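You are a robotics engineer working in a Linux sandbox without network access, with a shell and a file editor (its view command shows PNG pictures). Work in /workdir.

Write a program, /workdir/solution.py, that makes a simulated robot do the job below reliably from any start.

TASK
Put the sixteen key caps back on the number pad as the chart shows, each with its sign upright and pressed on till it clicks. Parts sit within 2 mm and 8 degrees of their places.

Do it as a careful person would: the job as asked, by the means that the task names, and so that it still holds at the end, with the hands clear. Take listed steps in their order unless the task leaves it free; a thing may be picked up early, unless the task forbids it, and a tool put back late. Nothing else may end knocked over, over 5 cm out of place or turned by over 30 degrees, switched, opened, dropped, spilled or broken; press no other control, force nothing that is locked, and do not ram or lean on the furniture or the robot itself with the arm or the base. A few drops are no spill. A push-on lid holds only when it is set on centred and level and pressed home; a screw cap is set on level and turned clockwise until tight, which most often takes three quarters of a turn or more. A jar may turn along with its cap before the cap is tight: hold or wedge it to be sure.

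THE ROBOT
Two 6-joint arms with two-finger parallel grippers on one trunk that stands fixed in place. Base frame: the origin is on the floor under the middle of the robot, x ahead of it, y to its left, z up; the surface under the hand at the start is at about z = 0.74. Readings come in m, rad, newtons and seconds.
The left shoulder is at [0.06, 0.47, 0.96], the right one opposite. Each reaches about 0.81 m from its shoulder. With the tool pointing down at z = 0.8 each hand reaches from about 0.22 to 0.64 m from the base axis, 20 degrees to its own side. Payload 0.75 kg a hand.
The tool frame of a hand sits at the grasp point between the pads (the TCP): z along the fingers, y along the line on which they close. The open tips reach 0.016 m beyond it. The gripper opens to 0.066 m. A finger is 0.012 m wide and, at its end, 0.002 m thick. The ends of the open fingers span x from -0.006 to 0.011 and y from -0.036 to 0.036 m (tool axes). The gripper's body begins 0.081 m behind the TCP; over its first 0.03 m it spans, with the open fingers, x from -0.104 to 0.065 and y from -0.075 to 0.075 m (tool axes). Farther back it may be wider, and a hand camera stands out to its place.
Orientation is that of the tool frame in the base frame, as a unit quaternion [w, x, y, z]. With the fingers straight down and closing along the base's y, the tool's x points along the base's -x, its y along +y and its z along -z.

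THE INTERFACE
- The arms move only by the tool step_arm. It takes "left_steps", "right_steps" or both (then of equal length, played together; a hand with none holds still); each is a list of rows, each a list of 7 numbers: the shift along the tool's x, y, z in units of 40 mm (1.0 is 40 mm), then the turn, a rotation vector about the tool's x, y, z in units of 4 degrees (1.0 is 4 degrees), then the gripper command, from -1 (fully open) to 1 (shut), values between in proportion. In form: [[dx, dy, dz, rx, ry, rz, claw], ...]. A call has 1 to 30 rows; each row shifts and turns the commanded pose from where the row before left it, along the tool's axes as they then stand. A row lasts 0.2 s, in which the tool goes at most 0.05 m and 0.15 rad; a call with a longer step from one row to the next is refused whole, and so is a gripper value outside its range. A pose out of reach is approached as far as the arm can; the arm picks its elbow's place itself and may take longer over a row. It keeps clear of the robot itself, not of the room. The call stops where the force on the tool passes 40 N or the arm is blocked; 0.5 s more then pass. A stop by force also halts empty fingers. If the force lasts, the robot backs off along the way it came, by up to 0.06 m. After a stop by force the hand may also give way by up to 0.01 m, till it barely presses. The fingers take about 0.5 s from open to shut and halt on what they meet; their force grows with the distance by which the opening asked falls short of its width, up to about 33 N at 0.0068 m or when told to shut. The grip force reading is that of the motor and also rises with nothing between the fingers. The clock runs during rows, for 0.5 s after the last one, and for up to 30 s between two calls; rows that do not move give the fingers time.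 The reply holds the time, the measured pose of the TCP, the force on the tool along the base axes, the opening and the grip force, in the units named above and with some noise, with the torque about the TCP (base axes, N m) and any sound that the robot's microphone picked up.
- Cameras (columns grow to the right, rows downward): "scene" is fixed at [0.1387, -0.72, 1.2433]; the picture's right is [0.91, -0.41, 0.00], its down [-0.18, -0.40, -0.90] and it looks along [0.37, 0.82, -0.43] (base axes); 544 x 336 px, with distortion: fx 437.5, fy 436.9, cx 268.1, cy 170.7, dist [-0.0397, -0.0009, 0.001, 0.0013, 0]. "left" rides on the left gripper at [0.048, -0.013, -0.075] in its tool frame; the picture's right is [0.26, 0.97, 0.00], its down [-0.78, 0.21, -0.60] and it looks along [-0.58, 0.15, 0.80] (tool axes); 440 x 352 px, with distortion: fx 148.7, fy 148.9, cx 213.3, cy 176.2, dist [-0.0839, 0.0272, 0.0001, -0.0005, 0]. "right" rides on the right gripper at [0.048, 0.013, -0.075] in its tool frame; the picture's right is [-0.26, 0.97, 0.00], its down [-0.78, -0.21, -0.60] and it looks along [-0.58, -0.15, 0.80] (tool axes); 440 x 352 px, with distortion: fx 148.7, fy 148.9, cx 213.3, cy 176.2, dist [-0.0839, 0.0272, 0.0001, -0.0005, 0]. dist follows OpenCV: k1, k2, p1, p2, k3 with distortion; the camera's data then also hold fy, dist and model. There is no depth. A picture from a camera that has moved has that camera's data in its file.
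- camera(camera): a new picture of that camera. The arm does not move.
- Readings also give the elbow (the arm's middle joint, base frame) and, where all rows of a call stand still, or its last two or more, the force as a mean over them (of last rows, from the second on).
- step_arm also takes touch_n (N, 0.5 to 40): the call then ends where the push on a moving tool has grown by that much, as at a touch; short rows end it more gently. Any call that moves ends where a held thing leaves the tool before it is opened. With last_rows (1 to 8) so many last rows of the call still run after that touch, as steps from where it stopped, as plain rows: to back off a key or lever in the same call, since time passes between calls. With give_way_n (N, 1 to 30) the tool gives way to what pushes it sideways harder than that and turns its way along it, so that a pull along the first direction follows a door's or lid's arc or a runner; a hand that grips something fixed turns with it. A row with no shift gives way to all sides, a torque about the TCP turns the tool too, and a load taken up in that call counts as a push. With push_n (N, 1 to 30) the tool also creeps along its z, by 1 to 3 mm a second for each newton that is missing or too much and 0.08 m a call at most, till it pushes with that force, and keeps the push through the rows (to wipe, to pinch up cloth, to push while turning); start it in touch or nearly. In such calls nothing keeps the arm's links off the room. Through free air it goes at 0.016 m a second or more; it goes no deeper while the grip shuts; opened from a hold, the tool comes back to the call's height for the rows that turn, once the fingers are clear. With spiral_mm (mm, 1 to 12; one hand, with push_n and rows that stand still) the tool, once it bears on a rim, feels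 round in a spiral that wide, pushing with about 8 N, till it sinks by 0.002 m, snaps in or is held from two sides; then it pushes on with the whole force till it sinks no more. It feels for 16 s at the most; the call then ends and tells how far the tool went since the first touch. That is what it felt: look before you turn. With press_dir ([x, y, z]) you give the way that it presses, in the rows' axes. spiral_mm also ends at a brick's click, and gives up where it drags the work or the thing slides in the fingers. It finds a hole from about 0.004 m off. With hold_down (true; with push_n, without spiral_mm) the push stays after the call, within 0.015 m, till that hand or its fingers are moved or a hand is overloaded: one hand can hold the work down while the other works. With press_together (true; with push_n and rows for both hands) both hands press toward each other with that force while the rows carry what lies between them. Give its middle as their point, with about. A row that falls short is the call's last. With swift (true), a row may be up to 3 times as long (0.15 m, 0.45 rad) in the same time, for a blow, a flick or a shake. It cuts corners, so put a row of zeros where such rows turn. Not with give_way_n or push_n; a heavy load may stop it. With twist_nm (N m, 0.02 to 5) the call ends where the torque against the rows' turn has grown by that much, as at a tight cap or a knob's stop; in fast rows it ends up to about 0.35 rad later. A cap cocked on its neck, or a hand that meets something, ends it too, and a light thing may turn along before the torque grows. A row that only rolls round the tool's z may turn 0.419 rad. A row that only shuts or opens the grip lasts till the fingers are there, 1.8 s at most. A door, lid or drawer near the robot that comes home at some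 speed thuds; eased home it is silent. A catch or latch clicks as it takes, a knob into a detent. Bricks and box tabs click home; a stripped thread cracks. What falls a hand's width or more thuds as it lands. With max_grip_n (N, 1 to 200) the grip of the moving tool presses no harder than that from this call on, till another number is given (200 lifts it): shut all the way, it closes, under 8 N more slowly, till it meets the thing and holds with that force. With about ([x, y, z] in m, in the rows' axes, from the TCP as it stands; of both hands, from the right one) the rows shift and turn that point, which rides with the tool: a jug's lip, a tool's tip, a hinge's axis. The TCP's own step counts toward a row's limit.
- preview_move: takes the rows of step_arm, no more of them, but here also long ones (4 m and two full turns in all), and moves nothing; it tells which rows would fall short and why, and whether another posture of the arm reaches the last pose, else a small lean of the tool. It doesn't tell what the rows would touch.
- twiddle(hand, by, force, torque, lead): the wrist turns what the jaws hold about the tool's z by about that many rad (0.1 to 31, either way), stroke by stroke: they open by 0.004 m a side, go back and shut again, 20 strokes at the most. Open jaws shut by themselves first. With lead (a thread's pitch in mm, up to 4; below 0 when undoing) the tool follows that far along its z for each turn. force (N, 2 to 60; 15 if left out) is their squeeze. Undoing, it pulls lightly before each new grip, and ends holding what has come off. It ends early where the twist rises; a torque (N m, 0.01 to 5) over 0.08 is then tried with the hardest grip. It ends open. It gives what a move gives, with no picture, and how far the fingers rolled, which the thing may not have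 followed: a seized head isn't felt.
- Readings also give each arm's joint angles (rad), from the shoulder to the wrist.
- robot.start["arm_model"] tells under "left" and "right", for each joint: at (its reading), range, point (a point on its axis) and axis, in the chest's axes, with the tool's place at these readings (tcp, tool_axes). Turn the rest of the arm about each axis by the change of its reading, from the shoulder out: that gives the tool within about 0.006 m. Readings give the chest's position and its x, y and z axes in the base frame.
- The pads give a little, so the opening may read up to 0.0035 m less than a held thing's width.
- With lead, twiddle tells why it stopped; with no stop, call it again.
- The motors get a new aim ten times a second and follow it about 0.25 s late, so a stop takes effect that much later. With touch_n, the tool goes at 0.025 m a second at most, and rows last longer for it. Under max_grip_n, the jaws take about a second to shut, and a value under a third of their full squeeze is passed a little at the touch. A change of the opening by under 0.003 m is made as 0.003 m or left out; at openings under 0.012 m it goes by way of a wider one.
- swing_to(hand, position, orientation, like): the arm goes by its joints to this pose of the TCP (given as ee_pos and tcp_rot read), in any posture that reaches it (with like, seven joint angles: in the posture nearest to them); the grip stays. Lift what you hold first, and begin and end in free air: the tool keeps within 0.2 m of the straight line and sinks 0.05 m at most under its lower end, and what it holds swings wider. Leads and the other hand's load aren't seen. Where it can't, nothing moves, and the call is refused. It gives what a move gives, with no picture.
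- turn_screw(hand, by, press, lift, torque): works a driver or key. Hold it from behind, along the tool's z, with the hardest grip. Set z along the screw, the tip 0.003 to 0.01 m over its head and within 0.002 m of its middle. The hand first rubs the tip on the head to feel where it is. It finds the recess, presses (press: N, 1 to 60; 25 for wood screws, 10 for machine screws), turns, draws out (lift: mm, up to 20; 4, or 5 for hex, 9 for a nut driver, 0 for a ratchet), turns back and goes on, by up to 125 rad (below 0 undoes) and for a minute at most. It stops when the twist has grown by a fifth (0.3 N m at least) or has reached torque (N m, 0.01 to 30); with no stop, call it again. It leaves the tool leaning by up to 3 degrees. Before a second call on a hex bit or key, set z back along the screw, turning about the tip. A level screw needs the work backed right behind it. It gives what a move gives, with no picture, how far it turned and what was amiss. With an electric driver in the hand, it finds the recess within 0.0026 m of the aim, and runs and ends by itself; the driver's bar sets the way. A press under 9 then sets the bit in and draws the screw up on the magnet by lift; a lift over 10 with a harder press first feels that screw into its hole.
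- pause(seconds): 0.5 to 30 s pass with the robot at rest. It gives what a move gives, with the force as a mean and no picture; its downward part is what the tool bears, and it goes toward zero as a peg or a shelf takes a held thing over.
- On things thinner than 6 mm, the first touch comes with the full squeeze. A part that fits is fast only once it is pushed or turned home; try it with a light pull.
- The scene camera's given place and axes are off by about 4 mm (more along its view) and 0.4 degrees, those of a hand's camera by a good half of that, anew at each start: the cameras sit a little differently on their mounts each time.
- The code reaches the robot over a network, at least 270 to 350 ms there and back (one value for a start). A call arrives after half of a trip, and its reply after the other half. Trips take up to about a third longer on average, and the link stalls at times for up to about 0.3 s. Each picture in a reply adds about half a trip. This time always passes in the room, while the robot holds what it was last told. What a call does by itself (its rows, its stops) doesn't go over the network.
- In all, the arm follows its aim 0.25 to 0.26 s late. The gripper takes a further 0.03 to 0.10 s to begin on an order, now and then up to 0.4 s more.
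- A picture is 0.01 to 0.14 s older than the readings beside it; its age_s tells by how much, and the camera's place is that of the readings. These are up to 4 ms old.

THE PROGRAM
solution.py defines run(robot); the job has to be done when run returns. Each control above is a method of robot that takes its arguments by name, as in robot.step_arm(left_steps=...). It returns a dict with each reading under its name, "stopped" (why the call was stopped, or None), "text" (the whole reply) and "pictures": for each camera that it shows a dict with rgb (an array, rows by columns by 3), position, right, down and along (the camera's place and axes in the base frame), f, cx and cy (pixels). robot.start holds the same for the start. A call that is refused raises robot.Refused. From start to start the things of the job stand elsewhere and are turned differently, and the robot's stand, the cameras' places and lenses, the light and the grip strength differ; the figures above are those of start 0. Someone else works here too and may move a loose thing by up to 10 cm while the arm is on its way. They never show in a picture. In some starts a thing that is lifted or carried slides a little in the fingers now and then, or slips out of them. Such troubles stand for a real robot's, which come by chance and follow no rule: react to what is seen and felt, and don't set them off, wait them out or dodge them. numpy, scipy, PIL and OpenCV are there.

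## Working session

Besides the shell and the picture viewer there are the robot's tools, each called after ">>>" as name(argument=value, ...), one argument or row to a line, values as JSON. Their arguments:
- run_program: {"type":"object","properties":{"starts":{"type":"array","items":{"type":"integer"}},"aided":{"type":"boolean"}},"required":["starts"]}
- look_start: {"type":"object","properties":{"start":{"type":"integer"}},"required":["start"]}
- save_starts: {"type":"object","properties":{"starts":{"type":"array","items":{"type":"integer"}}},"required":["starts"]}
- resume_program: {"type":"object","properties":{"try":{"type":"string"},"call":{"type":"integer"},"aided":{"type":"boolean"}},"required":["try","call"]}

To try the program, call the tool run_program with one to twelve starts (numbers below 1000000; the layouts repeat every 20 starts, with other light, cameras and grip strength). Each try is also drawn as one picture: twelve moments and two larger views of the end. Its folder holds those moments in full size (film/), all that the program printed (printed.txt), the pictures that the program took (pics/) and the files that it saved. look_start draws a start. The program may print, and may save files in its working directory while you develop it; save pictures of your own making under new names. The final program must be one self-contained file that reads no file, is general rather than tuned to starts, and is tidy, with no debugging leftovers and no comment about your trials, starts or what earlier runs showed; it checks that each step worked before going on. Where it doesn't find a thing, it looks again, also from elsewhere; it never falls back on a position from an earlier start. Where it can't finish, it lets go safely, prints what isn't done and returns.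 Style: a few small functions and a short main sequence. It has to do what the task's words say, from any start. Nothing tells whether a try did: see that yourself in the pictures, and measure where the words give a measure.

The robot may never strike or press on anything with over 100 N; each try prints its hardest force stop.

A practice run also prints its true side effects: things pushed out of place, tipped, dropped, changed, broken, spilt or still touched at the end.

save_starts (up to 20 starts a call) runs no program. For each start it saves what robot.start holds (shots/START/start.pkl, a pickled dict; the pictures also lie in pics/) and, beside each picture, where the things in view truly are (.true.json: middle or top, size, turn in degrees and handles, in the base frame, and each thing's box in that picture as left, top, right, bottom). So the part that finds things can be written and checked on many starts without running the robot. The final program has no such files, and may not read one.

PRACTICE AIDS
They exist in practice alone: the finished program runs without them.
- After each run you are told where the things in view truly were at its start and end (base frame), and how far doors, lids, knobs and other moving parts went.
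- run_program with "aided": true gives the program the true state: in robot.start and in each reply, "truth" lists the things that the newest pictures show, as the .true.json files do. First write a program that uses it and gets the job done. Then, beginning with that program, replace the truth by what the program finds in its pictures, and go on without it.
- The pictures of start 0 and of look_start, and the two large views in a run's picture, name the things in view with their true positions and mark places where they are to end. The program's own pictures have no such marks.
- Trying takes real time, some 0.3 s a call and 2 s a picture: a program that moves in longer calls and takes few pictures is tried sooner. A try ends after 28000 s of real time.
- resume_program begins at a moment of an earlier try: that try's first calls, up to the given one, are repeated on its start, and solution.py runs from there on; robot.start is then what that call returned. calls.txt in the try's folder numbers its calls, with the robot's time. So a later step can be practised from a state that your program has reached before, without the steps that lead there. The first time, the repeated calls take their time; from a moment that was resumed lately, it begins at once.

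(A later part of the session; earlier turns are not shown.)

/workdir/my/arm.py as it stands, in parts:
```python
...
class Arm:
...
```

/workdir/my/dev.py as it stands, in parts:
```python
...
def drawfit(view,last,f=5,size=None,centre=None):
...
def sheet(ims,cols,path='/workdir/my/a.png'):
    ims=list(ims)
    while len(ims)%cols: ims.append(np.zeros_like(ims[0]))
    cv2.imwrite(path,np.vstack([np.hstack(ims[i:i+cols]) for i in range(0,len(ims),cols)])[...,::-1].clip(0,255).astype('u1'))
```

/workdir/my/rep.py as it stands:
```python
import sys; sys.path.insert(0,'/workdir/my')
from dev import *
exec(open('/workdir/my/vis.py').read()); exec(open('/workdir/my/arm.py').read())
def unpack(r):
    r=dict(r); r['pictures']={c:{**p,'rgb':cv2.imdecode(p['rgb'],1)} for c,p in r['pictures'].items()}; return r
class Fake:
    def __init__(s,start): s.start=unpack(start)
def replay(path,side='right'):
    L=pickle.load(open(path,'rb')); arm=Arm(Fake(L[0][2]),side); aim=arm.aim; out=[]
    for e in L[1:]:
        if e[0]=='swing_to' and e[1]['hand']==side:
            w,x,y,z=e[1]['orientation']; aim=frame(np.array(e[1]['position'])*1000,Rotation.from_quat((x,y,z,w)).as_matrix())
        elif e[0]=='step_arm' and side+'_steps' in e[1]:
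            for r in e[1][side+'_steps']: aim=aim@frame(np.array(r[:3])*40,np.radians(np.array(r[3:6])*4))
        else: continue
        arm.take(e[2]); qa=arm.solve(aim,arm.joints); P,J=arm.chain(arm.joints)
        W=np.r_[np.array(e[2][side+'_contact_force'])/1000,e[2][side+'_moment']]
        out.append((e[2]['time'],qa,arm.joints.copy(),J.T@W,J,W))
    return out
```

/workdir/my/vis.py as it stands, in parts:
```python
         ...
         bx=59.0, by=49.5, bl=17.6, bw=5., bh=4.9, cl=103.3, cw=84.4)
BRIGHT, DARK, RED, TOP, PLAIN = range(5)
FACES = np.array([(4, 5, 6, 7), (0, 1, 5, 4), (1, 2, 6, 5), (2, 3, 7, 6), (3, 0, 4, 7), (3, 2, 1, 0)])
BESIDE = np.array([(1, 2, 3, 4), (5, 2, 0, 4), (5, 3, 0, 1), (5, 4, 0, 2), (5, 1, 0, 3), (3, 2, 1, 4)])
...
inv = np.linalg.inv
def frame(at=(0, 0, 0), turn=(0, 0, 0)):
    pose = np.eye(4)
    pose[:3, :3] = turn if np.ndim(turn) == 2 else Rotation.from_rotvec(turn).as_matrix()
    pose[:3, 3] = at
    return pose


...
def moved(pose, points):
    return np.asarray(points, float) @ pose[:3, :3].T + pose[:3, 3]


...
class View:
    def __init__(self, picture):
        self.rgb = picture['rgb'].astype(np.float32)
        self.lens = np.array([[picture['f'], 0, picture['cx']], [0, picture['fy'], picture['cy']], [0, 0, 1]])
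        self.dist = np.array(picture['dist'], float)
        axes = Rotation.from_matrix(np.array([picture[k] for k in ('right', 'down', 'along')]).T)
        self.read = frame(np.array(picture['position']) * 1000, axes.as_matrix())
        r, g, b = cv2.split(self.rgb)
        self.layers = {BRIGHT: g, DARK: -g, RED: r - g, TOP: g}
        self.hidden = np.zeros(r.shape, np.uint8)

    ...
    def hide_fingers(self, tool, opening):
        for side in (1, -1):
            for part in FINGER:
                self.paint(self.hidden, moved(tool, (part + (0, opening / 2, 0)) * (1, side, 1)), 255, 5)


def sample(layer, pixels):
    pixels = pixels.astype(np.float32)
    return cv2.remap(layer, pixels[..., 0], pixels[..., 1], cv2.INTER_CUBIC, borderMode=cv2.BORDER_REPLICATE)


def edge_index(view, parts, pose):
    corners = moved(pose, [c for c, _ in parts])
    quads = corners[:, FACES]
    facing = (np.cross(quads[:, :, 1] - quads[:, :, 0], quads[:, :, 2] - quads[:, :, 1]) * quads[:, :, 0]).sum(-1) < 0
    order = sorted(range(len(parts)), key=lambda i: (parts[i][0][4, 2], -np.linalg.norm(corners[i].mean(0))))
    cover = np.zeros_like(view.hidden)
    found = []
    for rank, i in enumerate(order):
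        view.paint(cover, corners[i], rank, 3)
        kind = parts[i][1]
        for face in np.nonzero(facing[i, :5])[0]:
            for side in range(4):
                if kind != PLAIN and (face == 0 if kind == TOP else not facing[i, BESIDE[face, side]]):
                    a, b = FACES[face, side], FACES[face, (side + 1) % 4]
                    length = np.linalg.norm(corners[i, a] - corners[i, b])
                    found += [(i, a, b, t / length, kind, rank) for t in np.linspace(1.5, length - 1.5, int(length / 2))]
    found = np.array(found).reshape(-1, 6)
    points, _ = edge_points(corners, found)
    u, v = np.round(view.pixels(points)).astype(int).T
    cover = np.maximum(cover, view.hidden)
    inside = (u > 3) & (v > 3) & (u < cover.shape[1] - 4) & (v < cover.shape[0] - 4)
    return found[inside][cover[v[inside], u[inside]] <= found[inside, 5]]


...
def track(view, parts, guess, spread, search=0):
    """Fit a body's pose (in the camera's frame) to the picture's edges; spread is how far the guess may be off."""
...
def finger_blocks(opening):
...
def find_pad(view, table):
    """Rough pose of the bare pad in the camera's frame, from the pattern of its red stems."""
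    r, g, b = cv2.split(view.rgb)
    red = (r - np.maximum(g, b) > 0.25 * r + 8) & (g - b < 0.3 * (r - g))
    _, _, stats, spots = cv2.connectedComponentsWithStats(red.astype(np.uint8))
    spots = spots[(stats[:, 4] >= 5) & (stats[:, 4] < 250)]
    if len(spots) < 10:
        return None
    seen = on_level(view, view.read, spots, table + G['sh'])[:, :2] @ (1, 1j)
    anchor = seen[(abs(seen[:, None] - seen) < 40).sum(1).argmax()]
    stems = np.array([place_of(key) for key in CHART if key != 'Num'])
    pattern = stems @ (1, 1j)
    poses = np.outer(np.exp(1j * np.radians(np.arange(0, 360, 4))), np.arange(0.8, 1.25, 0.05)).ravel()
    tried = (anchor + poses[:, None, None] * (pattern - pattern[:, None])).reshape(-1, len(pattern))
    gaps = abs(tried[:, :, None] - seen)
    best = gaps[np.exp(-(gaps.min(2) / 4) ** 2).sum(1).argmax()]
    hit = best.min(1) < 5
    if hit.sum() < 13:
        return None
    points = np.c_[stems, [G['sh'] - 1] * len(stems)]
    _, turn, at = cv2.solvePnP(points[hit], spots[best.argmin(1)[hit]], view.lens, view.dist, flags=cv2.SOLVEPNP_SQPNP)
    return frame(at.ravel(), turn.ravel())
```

>>> run_program(
  starts=[0,2,3,5,7,8,10,11],
)

```text
start 0: the program ran to its end; ended at 55 s after 39 calls; force stops 0; side effects: none; picture: runs/011_start0/film.png
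truly, at the start (base frame, m): key cap middle [0.582, 0.093, 0.753], turned -94.0 degrees; key cap middle [0.52, -0.192, 0.753], turned -85.0 degrees; key cap middle [0.452, 0.038, 0.753], turned -77.0 degrees; key cap middle [0.455, 0.092, 0.753], turned -85.0 degrees; key cap middle [0.454, -0.247, 0.753], turned -81.0 degrees; key cap middle [0.522, 0.143, 0.753], turned -85.0 degrees; key cap middle [0.521, 0.042, 0.753], turned -93.0 degrees; key cap middle [0.587, -0.191, 0.753], turned -100.0 degrees; key cap middle [0.452, 0.145, 0.753], turned -79.0 degrees; key cap middle [0.517, -0.247, 0.753], turned -94.0 degrees; key cap middle [0.457, -0.194, 0.753], turned -86.0 degrees; key cap middle [0.523, -0.142, 0.753], turned -79.0 degrees; key cap middle [0.453, -0.141, 0.753], turned -80.0 degrees; key cap middle [0.518, 0.096, 0.753], turned -90.0 degrees; key cap middle [0.584, 0.043, 0.753], turned -91.0 degrees; key cap middle [0.586, -0.142, 0.753], turned -96.0 degrees
truly, at the end (base frame, m): key cap middle [0.582, 0.093, 0.753], turned -94.0 degrees; key cap middle [0.52, -0.192, 0.753], turned -85.0 degrees; key cap middle [0.452, 0.038, 0.753], turned -77.0 degrees; key cap middle [0.455, 0.092, 0.753], turned -85.0 degrees; key cap middle [0.454, -0.247, 0.753], turned -81.0 degrees; key cap middle [0.522, 0.143, 0.753], turned -85.0 degrees; key cap middle [0.521, 0.042, 0.753], turned -93.0 degrees; key cap middle [0.587, -0.191, 0.753], turned -100.0 degrees; key cap middle [0.452, 0.145, 0.753], turned -79.0 degrees; key cap middle [0.517, -0.247, 0.753], turned -94.0 degrees; key cap middle [0.457, -0.194, 0.753], turned -86.0 degrees; key cap middle [0.523, -0.142, 0.753], turned -79.0 degrees; key cap middle [0.453, -0.141, 0.753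], turned -80.0 degrees; key cap middle [0.518, 0.096, 0.753], turned -90.0 degrees; key cap middle [0.584, 0.043, 0.753], turned -91.0 degrees; key cap middle [0.586, -0.142, 0.753], turned -96.0 degrees
[1] fingers d=[ 1.78  0.49  0.12 -0.01  0.02  0.02] q=0.98
[20] fingers d=[-0.14  1.82 -2.64  0.01 -0.03 -0.06] q=0.97
real 73 cpu 5

start 2: the program ran to its end; ended at 55 s after 39 calls; force stops 0; side effects: none; picture: runs/011_start2/film.png
truly, at the start (base frame, m): key cap middle [0.582, 0.093, 0.753], turned -94.0 degrees; key cap middle [0.52, -0.192, 0.753], turned -85.0 degrees; key cap middle [0.452, 0.038, 0.753], turned -77.0 degrees; key cap middle [0.455, 0.092, 0.753], turned -85.0 degrees; key cap middle [0.454, -0.247, 0.753], turned -81.0 degrees; key cap middle [0.522, 0.143, 0.753], turned -85.0 degrees; key cap middle [0.521, 0.042, 0.753], turned -93.0 degrees; key cap middle [0.587, -0.191, 0.753], turned -100.0 degrees; key cap middle [0.452, 0.145, 0.753], turned -79.0 degrees; key cap middle [0.517, -0.247, 0.753], turned -94.0 degrees; key cap middle [0.457, -0.194, 0.753], turned -86.0 degrees; key cap middle [0.523, -0.142, 0.753], turned -79.0 degrees; key cap middle [0.453, -0.141, 0.753], turned -80.0 degrees; key cap middle [0.518, 0.096, 0.753], turned -90.0 degrees; key cap middle [0.584, 0.043, 0.753], turned -91.0 degrees; key cap middle [0.586, -0.142, 0.753], turned -96.0 degrees
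truly, at the end (base frame, m): key cap middle [0.582, 0.093, 0.753], turned -94.0 degrees; key cap middle [0.52, -0.192, 0.753], turned -85.0 degrees; key cap middle [0.452, 0.038, 0.753], turned -77.0 degrees; key cap middle [0.455, 0.092, 0.753], turned -85.0 degrees; key cap middle [0.454, -0.247, 0.753], turned -81.0 degrees; key cap middle [0.522, 0.143, 0.753], turned -85.0 degrees; key cap middle [0.521, 0.042, 0.753], turned -93.0 degrees; key cap middle [0.587, -0.191, 0.753], turned -100.0 degrees; key cap middle [0.452, 0.145, 0.753], turned -79.0 degrees; key cap middle [0.517, -0.247, 0.753], turned -94.0 degrees; key cap middle [0.457, -0.194, 0.753], turned -86.0 degrees; key cap middle [0.523, -0.142, 0.753], turned -79.0 degrees; key cap middle [0.453, -0.141, 0.753], turned -80.0 degrees; key cap middle [0.518, 0.096, 0.753], turned -90.0 degrees; key cap middle [0.584, 0.043, 0.753], turned -91.0 degrees; key cap middle [0.586, -0.142, 0.753], turned -96.0 degrees
[1] fingers d=[-1.74 -1.12  2.08 -0.04 -0.04  0.07] q=1.0
[20] fingers d=[-0.18 -0.75  0.27 -0.07  0.01  0.14] q=0.94
real 74 cpu 5

start 3: the program crashed; ended at 6 s after 3 calls; force stops 0; side effects: none; picture: runs/011_start3/film.png
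truly, at the start (base frame, m): key cap middle [0.582, 0.093, 0.753], turned -94.0 degrees; key cap middle [0.52, -0.192, 0.753], turned -85.0 degrees; key cap middle [0.452, 0.038, 0.753], turned -77.0 degrees; key cap middle [0.455, 0.092, 0.753], turned -85.0 degrees; key cap middle [0.454, -0.246, 0.753], turned -81.0 degrees; key cap middle [0.522, 0.143, 0.753], turned -85.0 degrees; key cap middle [0.521, 0.042, 0.753], turned -93.0 degrees; key cap middle [0.587, -0.191, 0.753], turned -100.0 degrees; key cap middle [0.452, 0.145, 0.753], turned -79.0 degrees; key cap middle [0.517, -0.247, 0.753], turned -94.0 degrees; key cap middle [0.457, -0.194, 0.753], turned -86.0 degrees; key cap middle [0.523, -0.142, 0.753], turned -79.0 degrees; key cap middle [0.453, -0.141, 0.753], turned -80.0 degrees; key cap middle [0.517, 0.096, 0.753], turned -90.0 degrees; key cap middle [0.584, 0.043, 0.753], turned -91.0 degrees; key cap middle [0.586, -0.142, 0.753], turned -96.0 degrees
truly, at the end (base frame, m): key cap middle [0.582, 0.093, 0.753], turned -94.0 degrees; key cap middle [0.52, -0.192, 0.753], turned -85.0 degrees; key cap middle [0.452, 0.038, 0.753], turned -77.0 degrees; key cap middle [0.455, 0.092, 0.753], turned -85.0 degrees; key cap middle [0.454, -0.246, 0.753], turned -81.0 degrees; key cap middle [0.522, 0.143, 0.753], turned -85.0 degrees; key cap middle [0.521, 0.042, 0.753], turned -93.0 degrees; key cap middle [0.587, -0.191, 0.753], turned -100.0 degrees; key cap middle [0.452, 0.145, 0.753], turned -79.0 degrees; key cap middle [0.517, -0.247, 0.753], turned -94.0 degrees; key cap middle [0.457, -0.194, 0.753], turned -86.0 degrees; key cap middle [0.523, -0.142, 0.753], turned -79.0 degrees; key cap middle [0.453, -0.141, 0.753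], turned -80.0 degrees; key cap middle [0.517, 0.096, 0.753], turned -90.0 degrees; key cap middle [0.584, 0.043, 0.753], turned -91.0 degrees; key cap middle [0.586, -0.142, 0.753], turned -96.0 degrees
[1] fingers d=[ 0.84 -1.49 -0.11  0.04  0.03 -0.06] q=0.94
real 7 cpu 1
Traceback (most recent call last):
  File "solution.py", line 428, in run
    main(Spy(robot))
    ~~~~^^^^^^^^^^^^
  File "solution.py", line 465, in main
    setup(robot, right)
    ~~~~~^^^^^^^^^^^^^^
  File "solution.py", line 442, in setup
    pad, q = track(view, pad_blocks({'Num'}), pad, (10, 10, 8, .05, .05, .05), 6)
             ~~~~~^^^^^^^^^^^^^^^^^^^^^^^^^^^^^^^^^^^^^^^^^^^^^^^^^^^^^^^^^^^^^^^
  File "solution.py", line 164, in track
    pose = guess.copy()
           ^^^^^^^^^^
AttributeError: 'NoneType' object has no attribute 'copy'

start 5: the program ran to its end; ended at 51 s after 39 calls; force stops 0; side effects: none; picture: runs/011_start5/film.png
truly, at the start (base frame, m): key cap middle [0.582, 0.093, 0.753], turned -94.0 degrees; key cap middle [0.52, -0.192, 0.753], turned -85.0 degrees; key cap middle [0.452, 0.038, 0.753], turned -77.0 degrees; key cap middle [0.455, 0.092, 0.753], turned -85.0 degrees; key cap middle [0.454, -0.246, 0.753], turned -81.0 degrees; key cap middle [0.522, 0.143, 0.753], turned -85.0 degrees; key cap middle [0.521, 0.042, 0.753], turned -93.0 degrees; key cap middle [0.587, -0.191, 0.753], turned -100.0 degrees; key cap middle [0.452, 0.145, 0.753], turned -79.0 degrees; key cap middle [0.517, -0.247, 0.753], turned -94.0 degrees; key cap middle [0.457, -0.194, 0.753], turned -86.0 degrees; key cap middle [0.523, -0.142, 0.753], turned -79.0 degrees; key cap middle [0.453, -0.141, 0.753], turned -80.0 degrees; key cap middle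 [0.517, 0.096, 0.753], turned -90.0 degrees; key cap middle [0.584, 0.043, 0.753], turned -91.0 degrees; key cap middle [0.586, -0.142, 0.753], turned -96.0 degrees
truly, at the end (base frame, m): key cap middle [0.582, 0.093, 0.753], turned -94.0 degrees; key cap middle [0.52, -0.192, 0.753], turned -85.0 degrees; key cap middle [0.452, 0.038, 0.753], turned -77.0 degrees; key cap middle [0.455, 0.092, 0.753], turned -85.0 degrees; key cap middle [0.454, -0.246, 0.753], turned -81.0 degrees; key cap middle [0.522, 0.143, 0.753], turned -85.0 degrees; key cap middle [0.521, 0.042, 0.753], turned -93.0 degrees; key cap middle [0.587, -0.191, 0.753], turned -100.0 degrees; key cap middle [0.452, 0.145, 0.753], turned -79.0 degrees; key cap middle [0.517, -0.247, 0.753], turned -94.0 degrees; key cap middle [0.457, -0.194, 0.753], turned -86.0 degrees; key cap middle [0.523, -0.142, 0.753], turned -79.0 degrees; key cap middle [0.453, -0.141, 0.753], turned -80.0 degrees; key cap middle [0.517, 0.096, 0.753], turned -90.0 degrees; key cap middle [0.584, 0.043, 0.753], turned -91.0 degrees; key cap middle [0.586, -0.142, 0.753], turned -96.0 degrees
[1] fingers d=[-1.05 -1.51  0.99  0.05 -0.   -0.12] q=0.94
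[20] fingers d=[-1.83  0.6   4.1   0.02 -0.   -0.04] q=0.94
real 66 cpu 5

start 7: the program ran to its end; ended at 58 s after 39 calls; force stops 0; side effects: none; picture: runs/011_start7/film.png
truly, at the start (base frame, m): key cap middle [0.582, 0.093, 0.753], turned -94.0 degrees; key cap middle [0.52, -0.192, 0.753], turned -85.0 degrees; key cap middle [0.452, 0.038, 0.753], turned -77.0 degrees; key cap middle [0.455, 0.092, 0.753], turned -85.0 degrees; key cap middle [0.454, -0.246, 0.753], turned -81.0 degrees; key cap middle [0.522, 0.143, 0.753], turned -85.0 degrees; key cap middle [0.521, 0.042, 0.753], turned -93.0 degrees; key cap middle [0.587, -0.191, 0.753], turned -100.0 degrees; key cap middle [0.452, 0.145, 0.753], turned -79.0 degrees; key cap middle [0.517, -0.247, 0.753], turned -94.0 degrees; key cap middle [0.457, -0.194, 0.753], turned -86.0 degrees; key cap middle [0.523, -0.142, 0.753], turned -79.0 degrees; key cap middle [0.453, -0.141, 0.753], turned -80.0 degrees; key cap middle [0.517, 0.096, 0.753], turned -90.0 degrees; key cap middle [0.584, 0.043, 0.753], turned -91.0 degrees; key cap middle [0.586, -0.142, 0.753], turned -96.0 degrees
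truly, at the end (base frame, m): key cap middle [0.582, 0.093, 0.753], turned -94.0 degrees; key cap middle [0.587, -0.261, 0.753], turned -74.0 degrees; key cap middle [0.452, 0.038, 0.753], turned -77.0 degrees; key cap middle [0.455, 0.092, 0.753], turned -85.0 degrees; key cap middle [0.454, -0.246, 0.753], turned -81.0 degrees; key cap middle [0.522, 0.143, 0.753], turned -85.0 degrees; key cap middle [0.521, 0.042, 0.753], turned -93.0 degrees; key cap middle [0.587, -0.191, 0.753], turned -100.0 degrees; key cap middle [0.452, 0.145, 0.753], turned -79.0 degrees; key cap middle [0.517, -0.247, 0.753], turned -94.0 degrees; key cap middle [0.457, -0.194, 0.753], turned -86.0 degrees; key cap middle [0.523, -0.142, 0.753], turned -79.0 degrees; key cap middle [0.453, -0.141, 0.753], turned -80.0 degrees; key cap middle [0.517, 0.096, 0.753], turned -90.0 degrees; key cap middle [0.584, 0.043, 0.753], turned -91.0 degrees; key cap middle [0.586, -0.142, 0.753], turned -96.0 degrees
[1] fingers d=[-1.56  0.35  0.32  0.08  0.04 -0.16] q=0.94
[20] fingers d=[-4.62  2.23  2.93 -0.04 -0.03  0.06] q=0.95
real 77 cpu 5

start 8: the program ran to its end; ended at 55 s after 39 calls; force stops 0; side effects: none; picture: runs/011_start8/film.png
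truly, at the start (base frame, m): key cap middle [0.582, 0.093, 0.753], turned -94.0 degrees; key cap middle [0.52, -0.192, 0.753], turned -85.0 degrees; key cap middle [0.452, 0.038, 0.753], turned -77.0 degrees; key cap middle [0.455, 0.092, 0.753], turned -85.0 degrees; key cap middle [0.454, -0.247, 0.753], turned -81.0 degrees; key cap middle [0.522, 0.143, 0.753], turned -85.0 degrees; key cap middle [0.521, 0.042, 0.753], turned -93.0 degrees; key cap middle [0.587, -0.191, 0.753], turned -100.0 degrees; key cap middle [0.452, 0.145, 0.753], turned -79.0 degrees; key cap middle [0.517, -0.247, 0.753], turned -94.0 degrees; key cap middle [0.457, -0.194, 0.753], turned -86.0 degrees; key cap middle [0.523, -0.142, 0.753], turned -79.0 degrees; key cap middle [0.453, -0.141, 0.753], turned -80.0 degrees; key cap middle [0.518, 0.096, 0.753], turned -90.0 degrees; key cap middle [0.584, 0.043, 0.753], turned -91.0 degrees; key cap middle [0.586, -0.142, 0.753], turned -96.0 degrees
truly, at the end (base frame, m): key cap middle [0.582, 0.093, 0.753], turned -94.0 degrees; key cap middle [0.52, -0.192, 0.753], turned -85.0 degrees; key cap middle [0.452, 0.038, 0.753], turned -77.0 degrees; key cap middle [0.455, 0.092, 0.753], turned -85.0 degrees; key cap middle [0.454, -0.247, 0.753], turned -81.0 degrees; key cap middle [0.522, 0.143, 0.753], turned -85.0 degrees; key cap middle [0.521, 0.042, 0.753], turned -93.0 degrees; key cap middle [0.587, -0.191, 0.753], turned -100.0 degrees; key cap middle [0.452, 0.145, 0.753], turned -79.0 degrees; key cap middle [0.517, -0.247, 0.753], turned -94.0 degrees; key cap middle [0.457, -0.194, 0.753], turned -86.0 degrees; key cap middle [0.523, -0.142, 0.753], turned -79.0 degrees; key cap middle [0.453, -0.141, 0.753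], turned -80.0 degrees; key cap middle [0.518, 0.096, 0.753], turned -90.0 degrees; key cap middle [0.584, 0.043, 0.753], turned -91.0 degrees; key cap middle [0.586, -0.142, 0.753], turned -96.0 degrees
[1] fingers d=[-0.51 -1.82 -1.06  0.03 -0.03 -0.09] q=0.95
[20] fingers d=[-0.18 -1.24 -2.02  0.04 -0.01 -0.06] q=0.95
real 69 cpu 4

start 10: the program ran to its end; ended at 55 s after 39 calls; force stops 0; side effects: none; picture: runs/011_start10/film.png
truly, at the start (base frame, m): key cap middle [0.582, 0.093, 0.753], turned -94.0 degrees; key cap middle [0.52, -0.192, 0.753], turned -85.0 degrees; key cap middle [0.452, 0.038, 0.753], turned -77.0 degrees; key cap middle [0.455, 0.092, 0.753], turned -85.0 degrees; key cap middle [0.454, -0.247, 0.753], turned -81.0 degrees; key cap middle [0.522, 0.143, 0.753], turned -85.0 degrees; key cap middle [0.521, 0.042, 0.753], turned -93.0 degrees; key cap middle [0.587, -0.191, 0.753], turned -100.0 degrees; key cap middle [0.452, 0.145, 0.753], turned -79.0 degrees; key cap middle [0.517, -0.247, 0.753], turned -94.0 degrees; key cap middle [0.457, -0.194, 0.753], turned -86.0 degrees; key cap middle [0.523, -0.142, 0.753], turned -79.0 degrees; key cap middle [0.453, -0.141, 0.753], turned -80.0 degrees; key cap middle [0.518, 0.096, 0.753], turned -90.0 degrees; key cap middle [0.584, 0.043, 0.753], turned -91.0 degrees; key cap middle [0.586, -0.142, 0.753], turned -96.0 degrees
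truly, at the end (base frame, m): key cap middle [0.582, 0.093, 0.753], turned -94.0 degrees; key cap middle [0.52, -0.192, 0.753], turned -85.0 degrees; key cap middle [0.452, 0.038, 0.753], turned -77.0 degrees; key cap middle [0.455, 0.092, 0.753], turned -85.0 degrees; key cap middle [0.454, -0.247, 0.753], turned -81.0 degrees; key cap middle [0.522, 0.143, 0.753], turned -85.0 degrees; key cap middle [0.521, 0.042, 0.753], turned -93.0 degrees; key cap middle [0.587, -0.191, 0.753], turned -100.0 degrees; key cap middle [0.452, 0.145, 0.753], turned -79.0 degrees; key cap middle [0.517, -0.247, 0.753], turned -94.0 degrees; key cap middle [0.457, -0.194, 0.753], turned -86.0 degrees; key cap middle [0.523, -0.142, 0.753], turned -79.0 degrees; key cap middle [0.453, -0.141, 0.753], turned -80.0 degrees; key cap middle [0.518, 0.096, 0.753], turned -90.0 degrees; key cap middle [0.584, 0.043, 0.753], turned -91.0 degrees; key cap middle [0.586, -0.142, 0.753], turned -96.0 degrees
[1] fingers d=[ 4.64  1.54 -5.53  0.09  0.03 -0.16] q=0.7
[20] fingers d=[-0.24  0.6  -1.34  0.03 -0.03 -0.08] q=0.97
real 67 cpu 5

start 11: the program ran to its end; ended at 56 s after 39 calls; force stops 0; side effects: none; picture: runs/011_start11/film.png
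truly, at the start (base frame, m): key cap middle [0.582, 0.093, 0.753], turned -94.0 degrees; key cap middle [0.52, -0.192, 0.753], turned -85.0 degrees; key cap middle [0.452, 0.038, 0.753], turned -77.0 degrees; key cap middle [0.455, 0.092, 0.753], turned -85.0 degrees; key cap middle [0.454, -0.247, 0.753], turned -81.0 degrees; key cap middle [0.522, 0.143, 0.753], turned -85.0 degrees; key cap middle [0.521, 0.042, 0.753], turned -93.0 degrees; key cap middle [0.587, -0.191, 0.753], turned -100.0 degrees; key cap middle [0.452, 0.145, 0.753], turned -79.0 degrees; key cap middle [0.517, -0.247, 0.753], turned -94.0 degrees; key cap middle [0.457, -0.194, 0.753], turned -86.0 degrees; key cap middle [0.523, -0.142, 0.753], turned -79.0 degrees; key cap middle [0.453, -0.141, 0.753], turned -80.0 degrees; key cap middle [0.518, 0.096, 0.753], turned -90.0 degrees; key cap middle [0.584, 0.043, 0.753], turned -91.0 degrees; key cap middle [0.586, -0.142, 0.753], turned -96.0 degrees
truly, at the end (base frame, m): key cap middle [0.582, 0.093, 0.753], turned -94.0 degrees; key cap middle [0.52, -0.192, 0.753], turned -85.0 degrees; key cap middle [0.452, 0.038, 0.753], turned -77.0 degrees; key cap middle [0.455, 0.092, 0.753], turned -85.0 degrees; key cap middle [0.454, -0.247, 0.753], turned -81.0 degrees; key cap middle [0.522, 0.143, 0.753], turned -85.0 degrees; key cap middle [0.521, 0.042, 0.753], turned -93.0 degrees; key cap middle [0.587, -0.191, 0.753], turned -100.0 degrees; key cap middle [0.452, 0.145, 0.753], turned -79.0 degrees; key cap middle [0.517, -0.247, 0.753], turned -94.0 degrees; key cap middle [0.457, -0.194, 0.753], turned -86.0 degrees; key cap middle [0.523, -0.142, 0.753], turned -79.0 degrees; key cap middle [0.453, -0.141, 0.753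], turned -80.0 degrees; key cap middle [0.518, 0.096, 0.753], turned -90.0 degrees; key cap middle [0.584, 0.043, 0.753], turned -91.0 degrees; key cap middle [0.586, -0.142, 0.753], turned -96.0 degrees
[1] fingers d=[ 4.82 -1.75 -0.17  0.08  0.04 -0.12] q=0.65
[20] fingers d=[-0.92 -1.05 -0.47 -0.08 -0.01  0.12] q=0.92
real 71 cpu 5
```

```bash
cd /workdir; python3 - <<'E'
exec(open('/workdir/my/rep.py').read())
ims=[]
for s in (10,11):
    L=pickle.load(open(f'runs/011_start{s}/log.pkl','rb')); F=Fake(L[0][2]); arm=Arm(F,'right')
    view=View(F.start['pictures']['right']); view.layers[DARK] = -view.rgb[..., 0] - view.rgb[..., 1]
    t,q=track(view, finger_blocks(arm.opening), arm.mount, (3, 3, 3, .003, .003, .003), 8)
    ims.append(drawfit(view,track.last,f=3,size=220))
L=pickle.load(open(f'runs/011_start3/log.pkl','rb'))
p=unpack([e for e in L if e[0]=='camera'][0][2])['pictures']['right']
ims.append(cv2.resize(p['rgb'][20:240,100:320],None,fx=3,fy=3))
sheet(ims,3)
E
```

```text
(no output)
```

View /workdir/my/a.png

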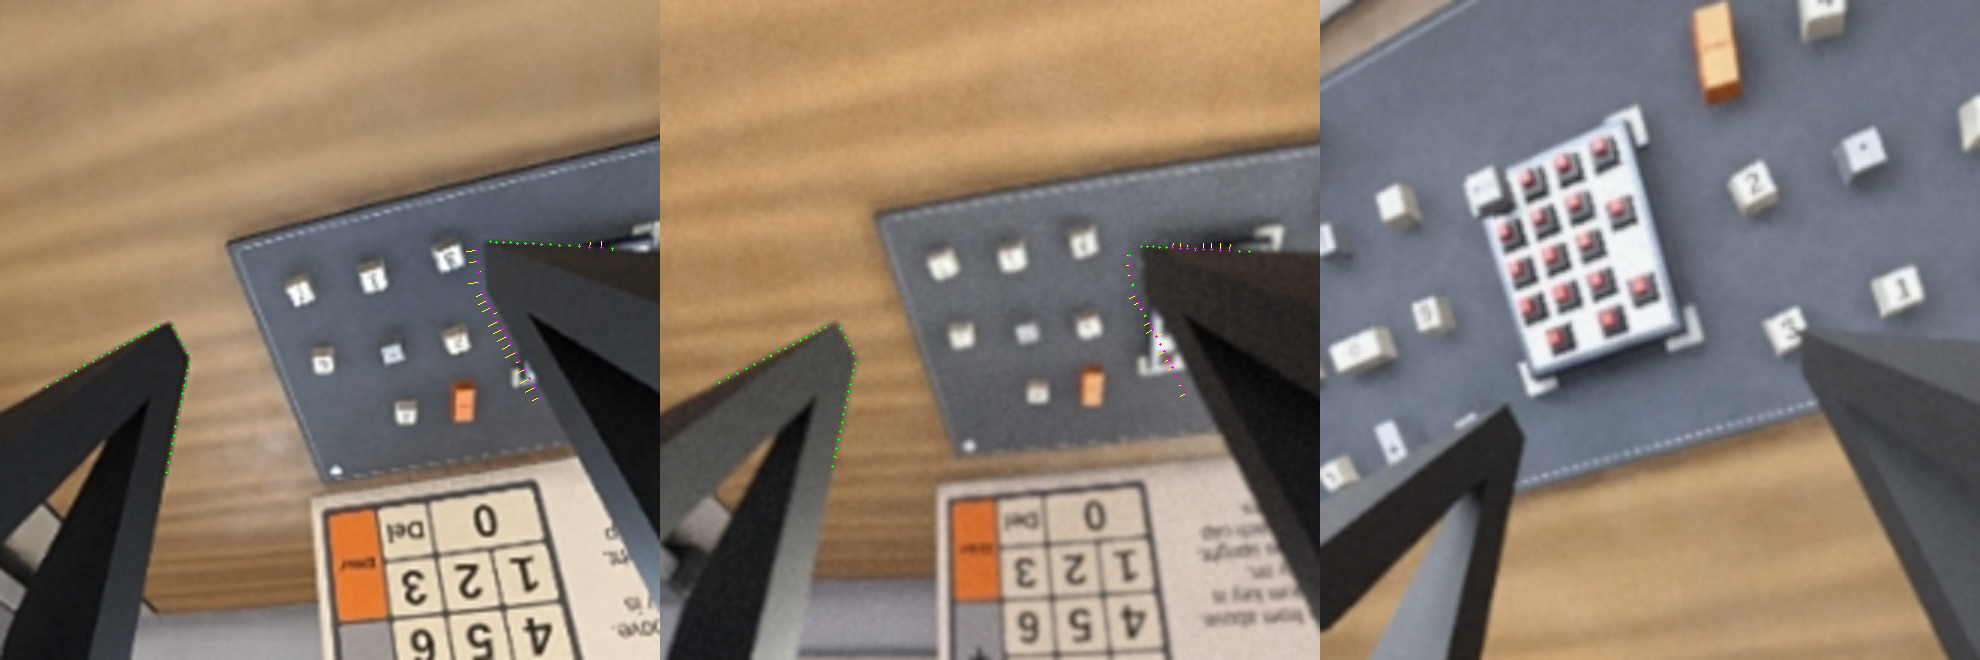

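```bash
cd /workdir; python3 - <<'E'
s=open('my/vis.py').read()
old=s[s.index("    red = (r - np.maximum(g, b)"):s.index("    if len(spots) < 10:")]
s=s.replace(old,"""    red = cv2.GaussianBlur(r - g - abs(g - b), (0, 0), 1.2)
    red -= cv2.GaussianBlur(red, (0, 0), 4).clip(0)
    _, _, stats, spots = cv2.connectedComponentsWithStats((red > 0.3 * np.sort(red.ravel())[-40]).astype(np.uint8))
    spots = spots[(stats[:, 4] >= 4) & (stats[:, 4] < 250)][:80]
""")
s=s.replace("BRIGHT, DARK, RED, TOP, PLAIN = range(5)","BRIGHT, DARK, RED, TOP, CAP, PLAIN = range(6)")
s=s.replace("RED: r - g, TOP: g}","RED: r - g, TOP: g, CAP: np.maximum(r, g)}")
s=s.replace("""                if kind != PLAIN and (face == 0 if kind == TOP else not facing[i, BESIDE[face, side]]):""",
"""                outline = not facing[i, BESIDE[face, side]]
                if kind != PLAIN and (face == 0 and kind in (TOP, CAP) or outline and kind != TOP):""")
s+='''

def patch(view, pose, xs, ys):
    """The picture resampled on a grid in a body's xy plane, with x up and y to the left."""
    x, y = np.meshgrid(xs[::-1], ys[::-1], indexing='ij')
    points = moved(pose, np.stack([x, y, 0 * x], -1))
    pixels = view.pixels(points).astype(np.float32)
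    hidden = cv2.remap(view.hidden, pixels, None, cv2.INTER_NEAREST, borderValue=255)
    return sample(view.rgb, pixels), (hidden == 0) & (np.linalg.norm(points[..., :2], axis=-1) < 1.5 * points[..., 2])


def blobs(view, height):
    """Middles, turns and lengths of the cap-sized bright spots around the camera."""
    span = np.arange(-180, 181)
    origin = np.r_[view.place[:2, 3], height]
    image, seen = patch(view, inv(view.place) @ frame(origin), span, span)
    light = image.max(-1).clip(0, 255).astype(np.uint8)
    ground = np.median(light[seen])
    light[~seen] = ground
    bright = (light > 1.3 * np.maximum(cv2.medianBlur(light, 61), 0.8 * ground)).astype(np.uint8)
    for outline in cv2.findContours(bright, cv2.RETR_EXTERNAL, cv2.CHAIN_APPROX_SIMPLE)[0]:
        cv2.drawContours(bright, [outline], 0, 1, -1)
    bright = cv2.morphologyEx(bright, cv2.MORPH_OPEN, cv2.getStructuringElement(cv2.MORPH_ELLIPSE, (9, 9)))
    count, labels, stats, middles = cv2.connectedComponentsWithStats(bright)
    smooth = cv2.GaussianBlur(light.astype(np.float32), (0, 0), 0.8)
    slope = cv2.Scharr(smooth, -1, 0, 1) + 1j * cv2.Scharr(smooth, -1, 1, 0)
    for label in range(1, count):
        own = (labels == label).astype(np.uint8)
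        rim = cv2.dilate(own, np.ones((5, 5))) > cv2.erode(own, np.ones((5, 5)))
        if 130 < stats[label, 4] < 1200 and seen[rim].all():
            turn = np.angle((slope[rim] ** 4 / (abs(slope[rim]) + 1) ** 3).sum()) / 4
            sizes = np.ptp((np.argwhere(own) @ (1, 1j) * np.exp(-1j * turn)).view(float).reshape(-1, 2), axis=0)
            yield origin[:2] + span[-1] - middles[label][::-1], turn, sizes
'''
open('my/vis.py','w').write(s)
E
cat >> my/rep.py <<'E'
def views(path):
    L=pickle.load(open(path+'/log.pkl','rb')); out=[]
    for e in L:
        if e[0]=='camera': pic=e[2]
        if e[0]=='view':
            v=View(unpack(pic)['pictures'][e[1]]); v.place=e[2]['place']; v.hide_fingers(e[2]['tool'],e[2]['opening']); v.side=e[1]; v.info=e[2]; out.append(v)
    return out
TRUE={'/':(.582,.093,-94),'*':(.520,-.192,-85),'-':(.452,.038,-77),'+':(.455,.092,-85),'7':(.454,-.2465,-81),'8':(.522,.143,-85),'9':(.521,.042,-93),'4':(.587,-.191,-100),'5':(.452,.145,-79),'6':(.517,-.247,-94),'1':(.457,-.194,-86),'2':(.523,-.142,-79),'3':(.453,-.141,-80),'0':(.5175,.096,-90),'Del':(.584,.043,-91),'Enter':(.586,-.142,-96)}
TRUE={k:np.array([x*1000-520,y*1000+50,a+90]) for k,(x,y,a) in TRUE.items()}
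def who(at):
    k=min(TRUE,key=lambda k:np.hypot(*(TRUE[k][:2]-at[:2]))); return k if np.hypot(*(TRUE[k][:2]-at[:2]))<9 else None
E
python3 - <<'E'
exec(open('/workdir/my/rep.py').read())
import glob
L=pickle.load(open(f'runs/011_start3/log.pkl','rb'))
print(find_pad(View(unpack([e for e in L if e[0]=='camera'][0][2])['pictures']['right']),748) is not None)
ims=[]
for s in (0,2,5,7,8,10,11):
    V=views(f'runs/011_start{s}')
    print(s,[find_pad(V[i],748) is not None for i in (0,9)],[round(v.info['q'],2) for v in V])
    for i,v in enumerate(V):
        t=time.time(); B=list(blobs(v,7)); dt=time.time()-t
        if s in(0,11): print('  ',i,round(v.place[2,3]),round(dt,2),' '.join(str(who(b[0]) or b[0].round()) +('(%.0f,%.0f,%.0f)'%(np.degrees(b[1])-TRUE[who(b[0])][2],*b[2]) if who(b[0]) else '') for b in B))
        if s==11 and i in (2,3,4,11,12,13): ims.append(v.rgb*(1-.3*(v.hidden[...,None]>0)))
sheet(ims,3)
E
```

```text
True
0 [True, True] [0.94, 0.95, 0.93, 0.93, 0.88, 0.63, 0.89, 0.91, 0.93, 0.99, 0.97, 0.89, 0.93, 0.93, 0.69, 0.86, 0.95, 0.91]
   0 238 0.09 Enter(-1,36,17) 4(-4,17,19) Del(-3,17,23) [51. 39.] [ 39. -30.] [50. -3.] 2(-3,16,17) 9(-3,17,22) *(-1,14,15) [ -3. 127.] [ -8. -34.] 6(4,17,22) [-37.  21.] [-42. -28.] 7(-2,17,22)
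   1 160 0.07 Del(-2,17,24) [55. 40.] 2(-1,16,18) 9(-2,16,25) *(-1,14,15) [ -3. 130.] 1(-0,16,22)
   2 137 0.07 [ 28. -27.] 2(1,16,19) [ -7. -26.] *(-0,14,15) 6(-2,16,19) [-35.  11.] [-40. -26.] 1(1,16,16) 7(-0,16,19)
   3 134 0.07 Enter(-0,35,20) 4(1,16,18) [ 25. -26.] 2(-2,16,20) *(-0,15,15) 6(1,15,18) [ -9. -23.] 1(-0,19,16)
   4 132 0.06 [149.  40.] 4(-2,16,16) 3(-3,24,17)
   5 118 0.07 4(-1,15,15) *(-0,15,14) 1(-1,26,17)
   6 118 0.07 Enter(-1,35,24) 4(-1,16,19) 2(-2,16,24) 6(-0,15,15) 7(-2,21,18)
   7 118 0.07 2(1,16,20) *(-0,15,15) 6(-2,16,19) 1(1,16,16)
   8 118 0.07 2(-0,16,17) *(-1,14,15) 7(-2,17,23) 3(1,16,16)
   9 229 0.07 Del(-1,16,16) /(1,15,15) [51. 18.] 8(-1,16,19) 9(0,16,16) 0(-0,16,36) +(-0,34,16) -(1,16,15)
   10 158 0.08 Enter(-1,33,23) Del(1,15,17) [61. 20.] 8(-2,17,23) 2(2,16,17) 9(1,15,17) 0(-0,15,38) +(0,34,15) 5(-2,16,24) 3(-1,16,17)
   11 128 0.07 Del(-1,15,15) 8(2,16,18) 9(-0,16,15) 0(-0,16,34) +(-0,34,15) 5(-1,15,19) -(-0,15,15)
   12 129 0.07 Del(-1,15,15) /(1,14,15) [54. -0.] 8(-1,15,18) 9(-0,16,15) +(-0,35,14)
   13 128 0.08 Del(-0,15,15) /(1,15,15) [42.  3.] -(0,15,14)
   14 113 0.07 
   15 113 0.07 Del(1,15,15) /(1,15,15) 8(0,15,15) 9(0,15,16) 5(1,21,16)
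   16 114 0.09 [145.  17.] Del(-0,15,15) /(1,14,14) [51.  8.] [ 26. -36.] 8(-2,15,23) 9(-0,15,15) -(0,15,14)
   17 111 0.08 [ 31. -39.] [ 5. 25.] 9(-1,15,16) 0(1,15,38) [ -4. -36.] 5(-3,16,24) -(-0,15,15)
2 [True, True] [0.96, 0.93, 0.94, 0.96, 0.86, 0.63, 0.9, 0.94, 0.93, 0.97, 0.96, 0.88, 0.94, 0.88, 0.64, 0.88, 0.95, 0.91]
5 [True, True] [0.97, 0.96, 0.91, 0.91, 0.82, 0.68, 0.84, 0.88, 0.92, 0.99, 0.97, 0.9, 0.92, 0.89, 0.44, 0.9, 0.94, 0.93]
7 [True, True] [0.91, 0.91, 0.82, 0.86, 0.8, 0.68, 0.8, 0.82, 0.84, 0.99, 0.98, 0.93, 0.96, 0.91, 0.62, 0.93, 0.97, 0.95]
8 [True, True] [0.96, 0.96, 0.88, 0.95, 0.89, 0.67, 0.84, 0.85, 0.91, 0.98, 0.97, 0.92, 0.96, 0.97, 0.76, 0.9, 0.99, 0.96]
10 [True, True] [0.99, 0.99, 0.96, 0.97, 0.93, 0.44, 0.82, 0.92, 0.96, 0.99, 0.97, 0.91, 0.94, 0.91, 0.67, 0.86, 0.96, 0.92]
11 [True, True] [0.92, 0.88, 0.78, 0.81, 0.76, 0.65, 0.74, 0.79, 0.75, 0.98, 0.96, 0.92, 0.95, 0.94, 0.71, 0.9, 0.98, 0.94]
   0 237 0.09 Enter(-2,39,19) 4(-4,24,20) Del(1,17,17) [51. 39.] [ 25. -32.] 2(1,18,20) 9(0,16,16) *(-1,15,19) [ -3. 132.] 6(4,18,23) [ -9. -29.] [-37.  33.] [-38.   5.] [-42. -28.]
   1 157 0.09 Del(0,17,17) [56. 41.] [ 39. -28.] [43. 11.] [ 3. 31.] 2(-1,20,20) 9(-1,15,16) *(0,15,18) [ -3. 132.] [-22. -28.] [-36.   6.] 1(1,17,22)
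   2 135 0.08 [ 29. -26.] 2(3,17,18) *(-1,15,15) [ -7. -26.] 6(-3,18,19) [-36.  12.] [-40. -24.] 1(0,16,16) 7(1,16,19)
   3 132 0.08 Enter(0,37,19) 4(2,19,18) [ 26. -24.] 2(0,16,16) *(-1,15,15) 6(0,16,19) 1(-1,18,15)
   4 130 0.07 4(-0,16,17) 3(-6,25,17)
   5 114 0.07 4(0,16,16) *(-1,19,14) 1(-2,27,16)
   6 117 0.07 Enter(-2,36,20) 4(-2,19,21) 6(1,16,15) 7(-2,21,16)
   7 116 0.08 [ 29. -23.] 2(4,18,19) *(-1,15,15) [ -6. -23.] 6(-3,19,19) [-35.  16.] [-40. -21.] 1(1,15,15)
   8 117 0.07 [ 29. -27.] 2(-1,18,17) *(-1,15,17) [-34.  11.] 3(0,15,16)
   9 237 0.08 Del(0,16,16) /(2,14,14) [51. 24.] [ 27. -29.] 8(0,16,20) 9(-1,16,17) 0(0,16,36) [ -8. -32.] [-41. -31.] +(1,34,15) -(0,15,15)
   10 157 0.08 Enter(-1,37,26) Del(1,15,16) [60. 27.] [ 29. -32.] 8(0,16,23) 2(5,18,29) 9(2,15,16) 0(0,16,36) [ -6. -30.] [-40. -31.] +(-0,34,15) 5(-3,17,24) 3(1,17,28)
   11 132 0.08 Del(-6,17,19) 8(1,16,19) 9(-3,16,20) 0(-1,15,35) [-34.  27.] [-33.  -3.] +(-0,34,15) 5(-1,15,19) -(-0,15,15) [-242.   60.]
   12 133 0.07 Del(-3,17,19) /(0,14,15) [53.  8.] 8(-1,15,19) 9(2,16,19) +(-0,37,15)
   13 131 0.07 /(1,15,15) Del(0,15,19) [-121.   49.] [-122.  163.]
   14 116 0.06 
   15 115 0.07 Del(6,18,26) /(-0,15,15) 8(0,15,15) 5(1,21,16) [-146.  213.]
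   16 116 0.08 [ 61. -75.] /(1,15,15) Del(-1,15,16) [50. 15.] [ 24. -36.] 8(-2,16,23) 9(-0,15,16) -(0,21,15) [-144.  123.]
   17 114 0.09 [67. 14.] 9(-2,16,17) 0(0,15,37) [ -2. -76.] [ -5. -35.] [-35.  14.] 5(-3,16,24) [-68. -76.] -(-1,15,15) [-209.   24.]
```

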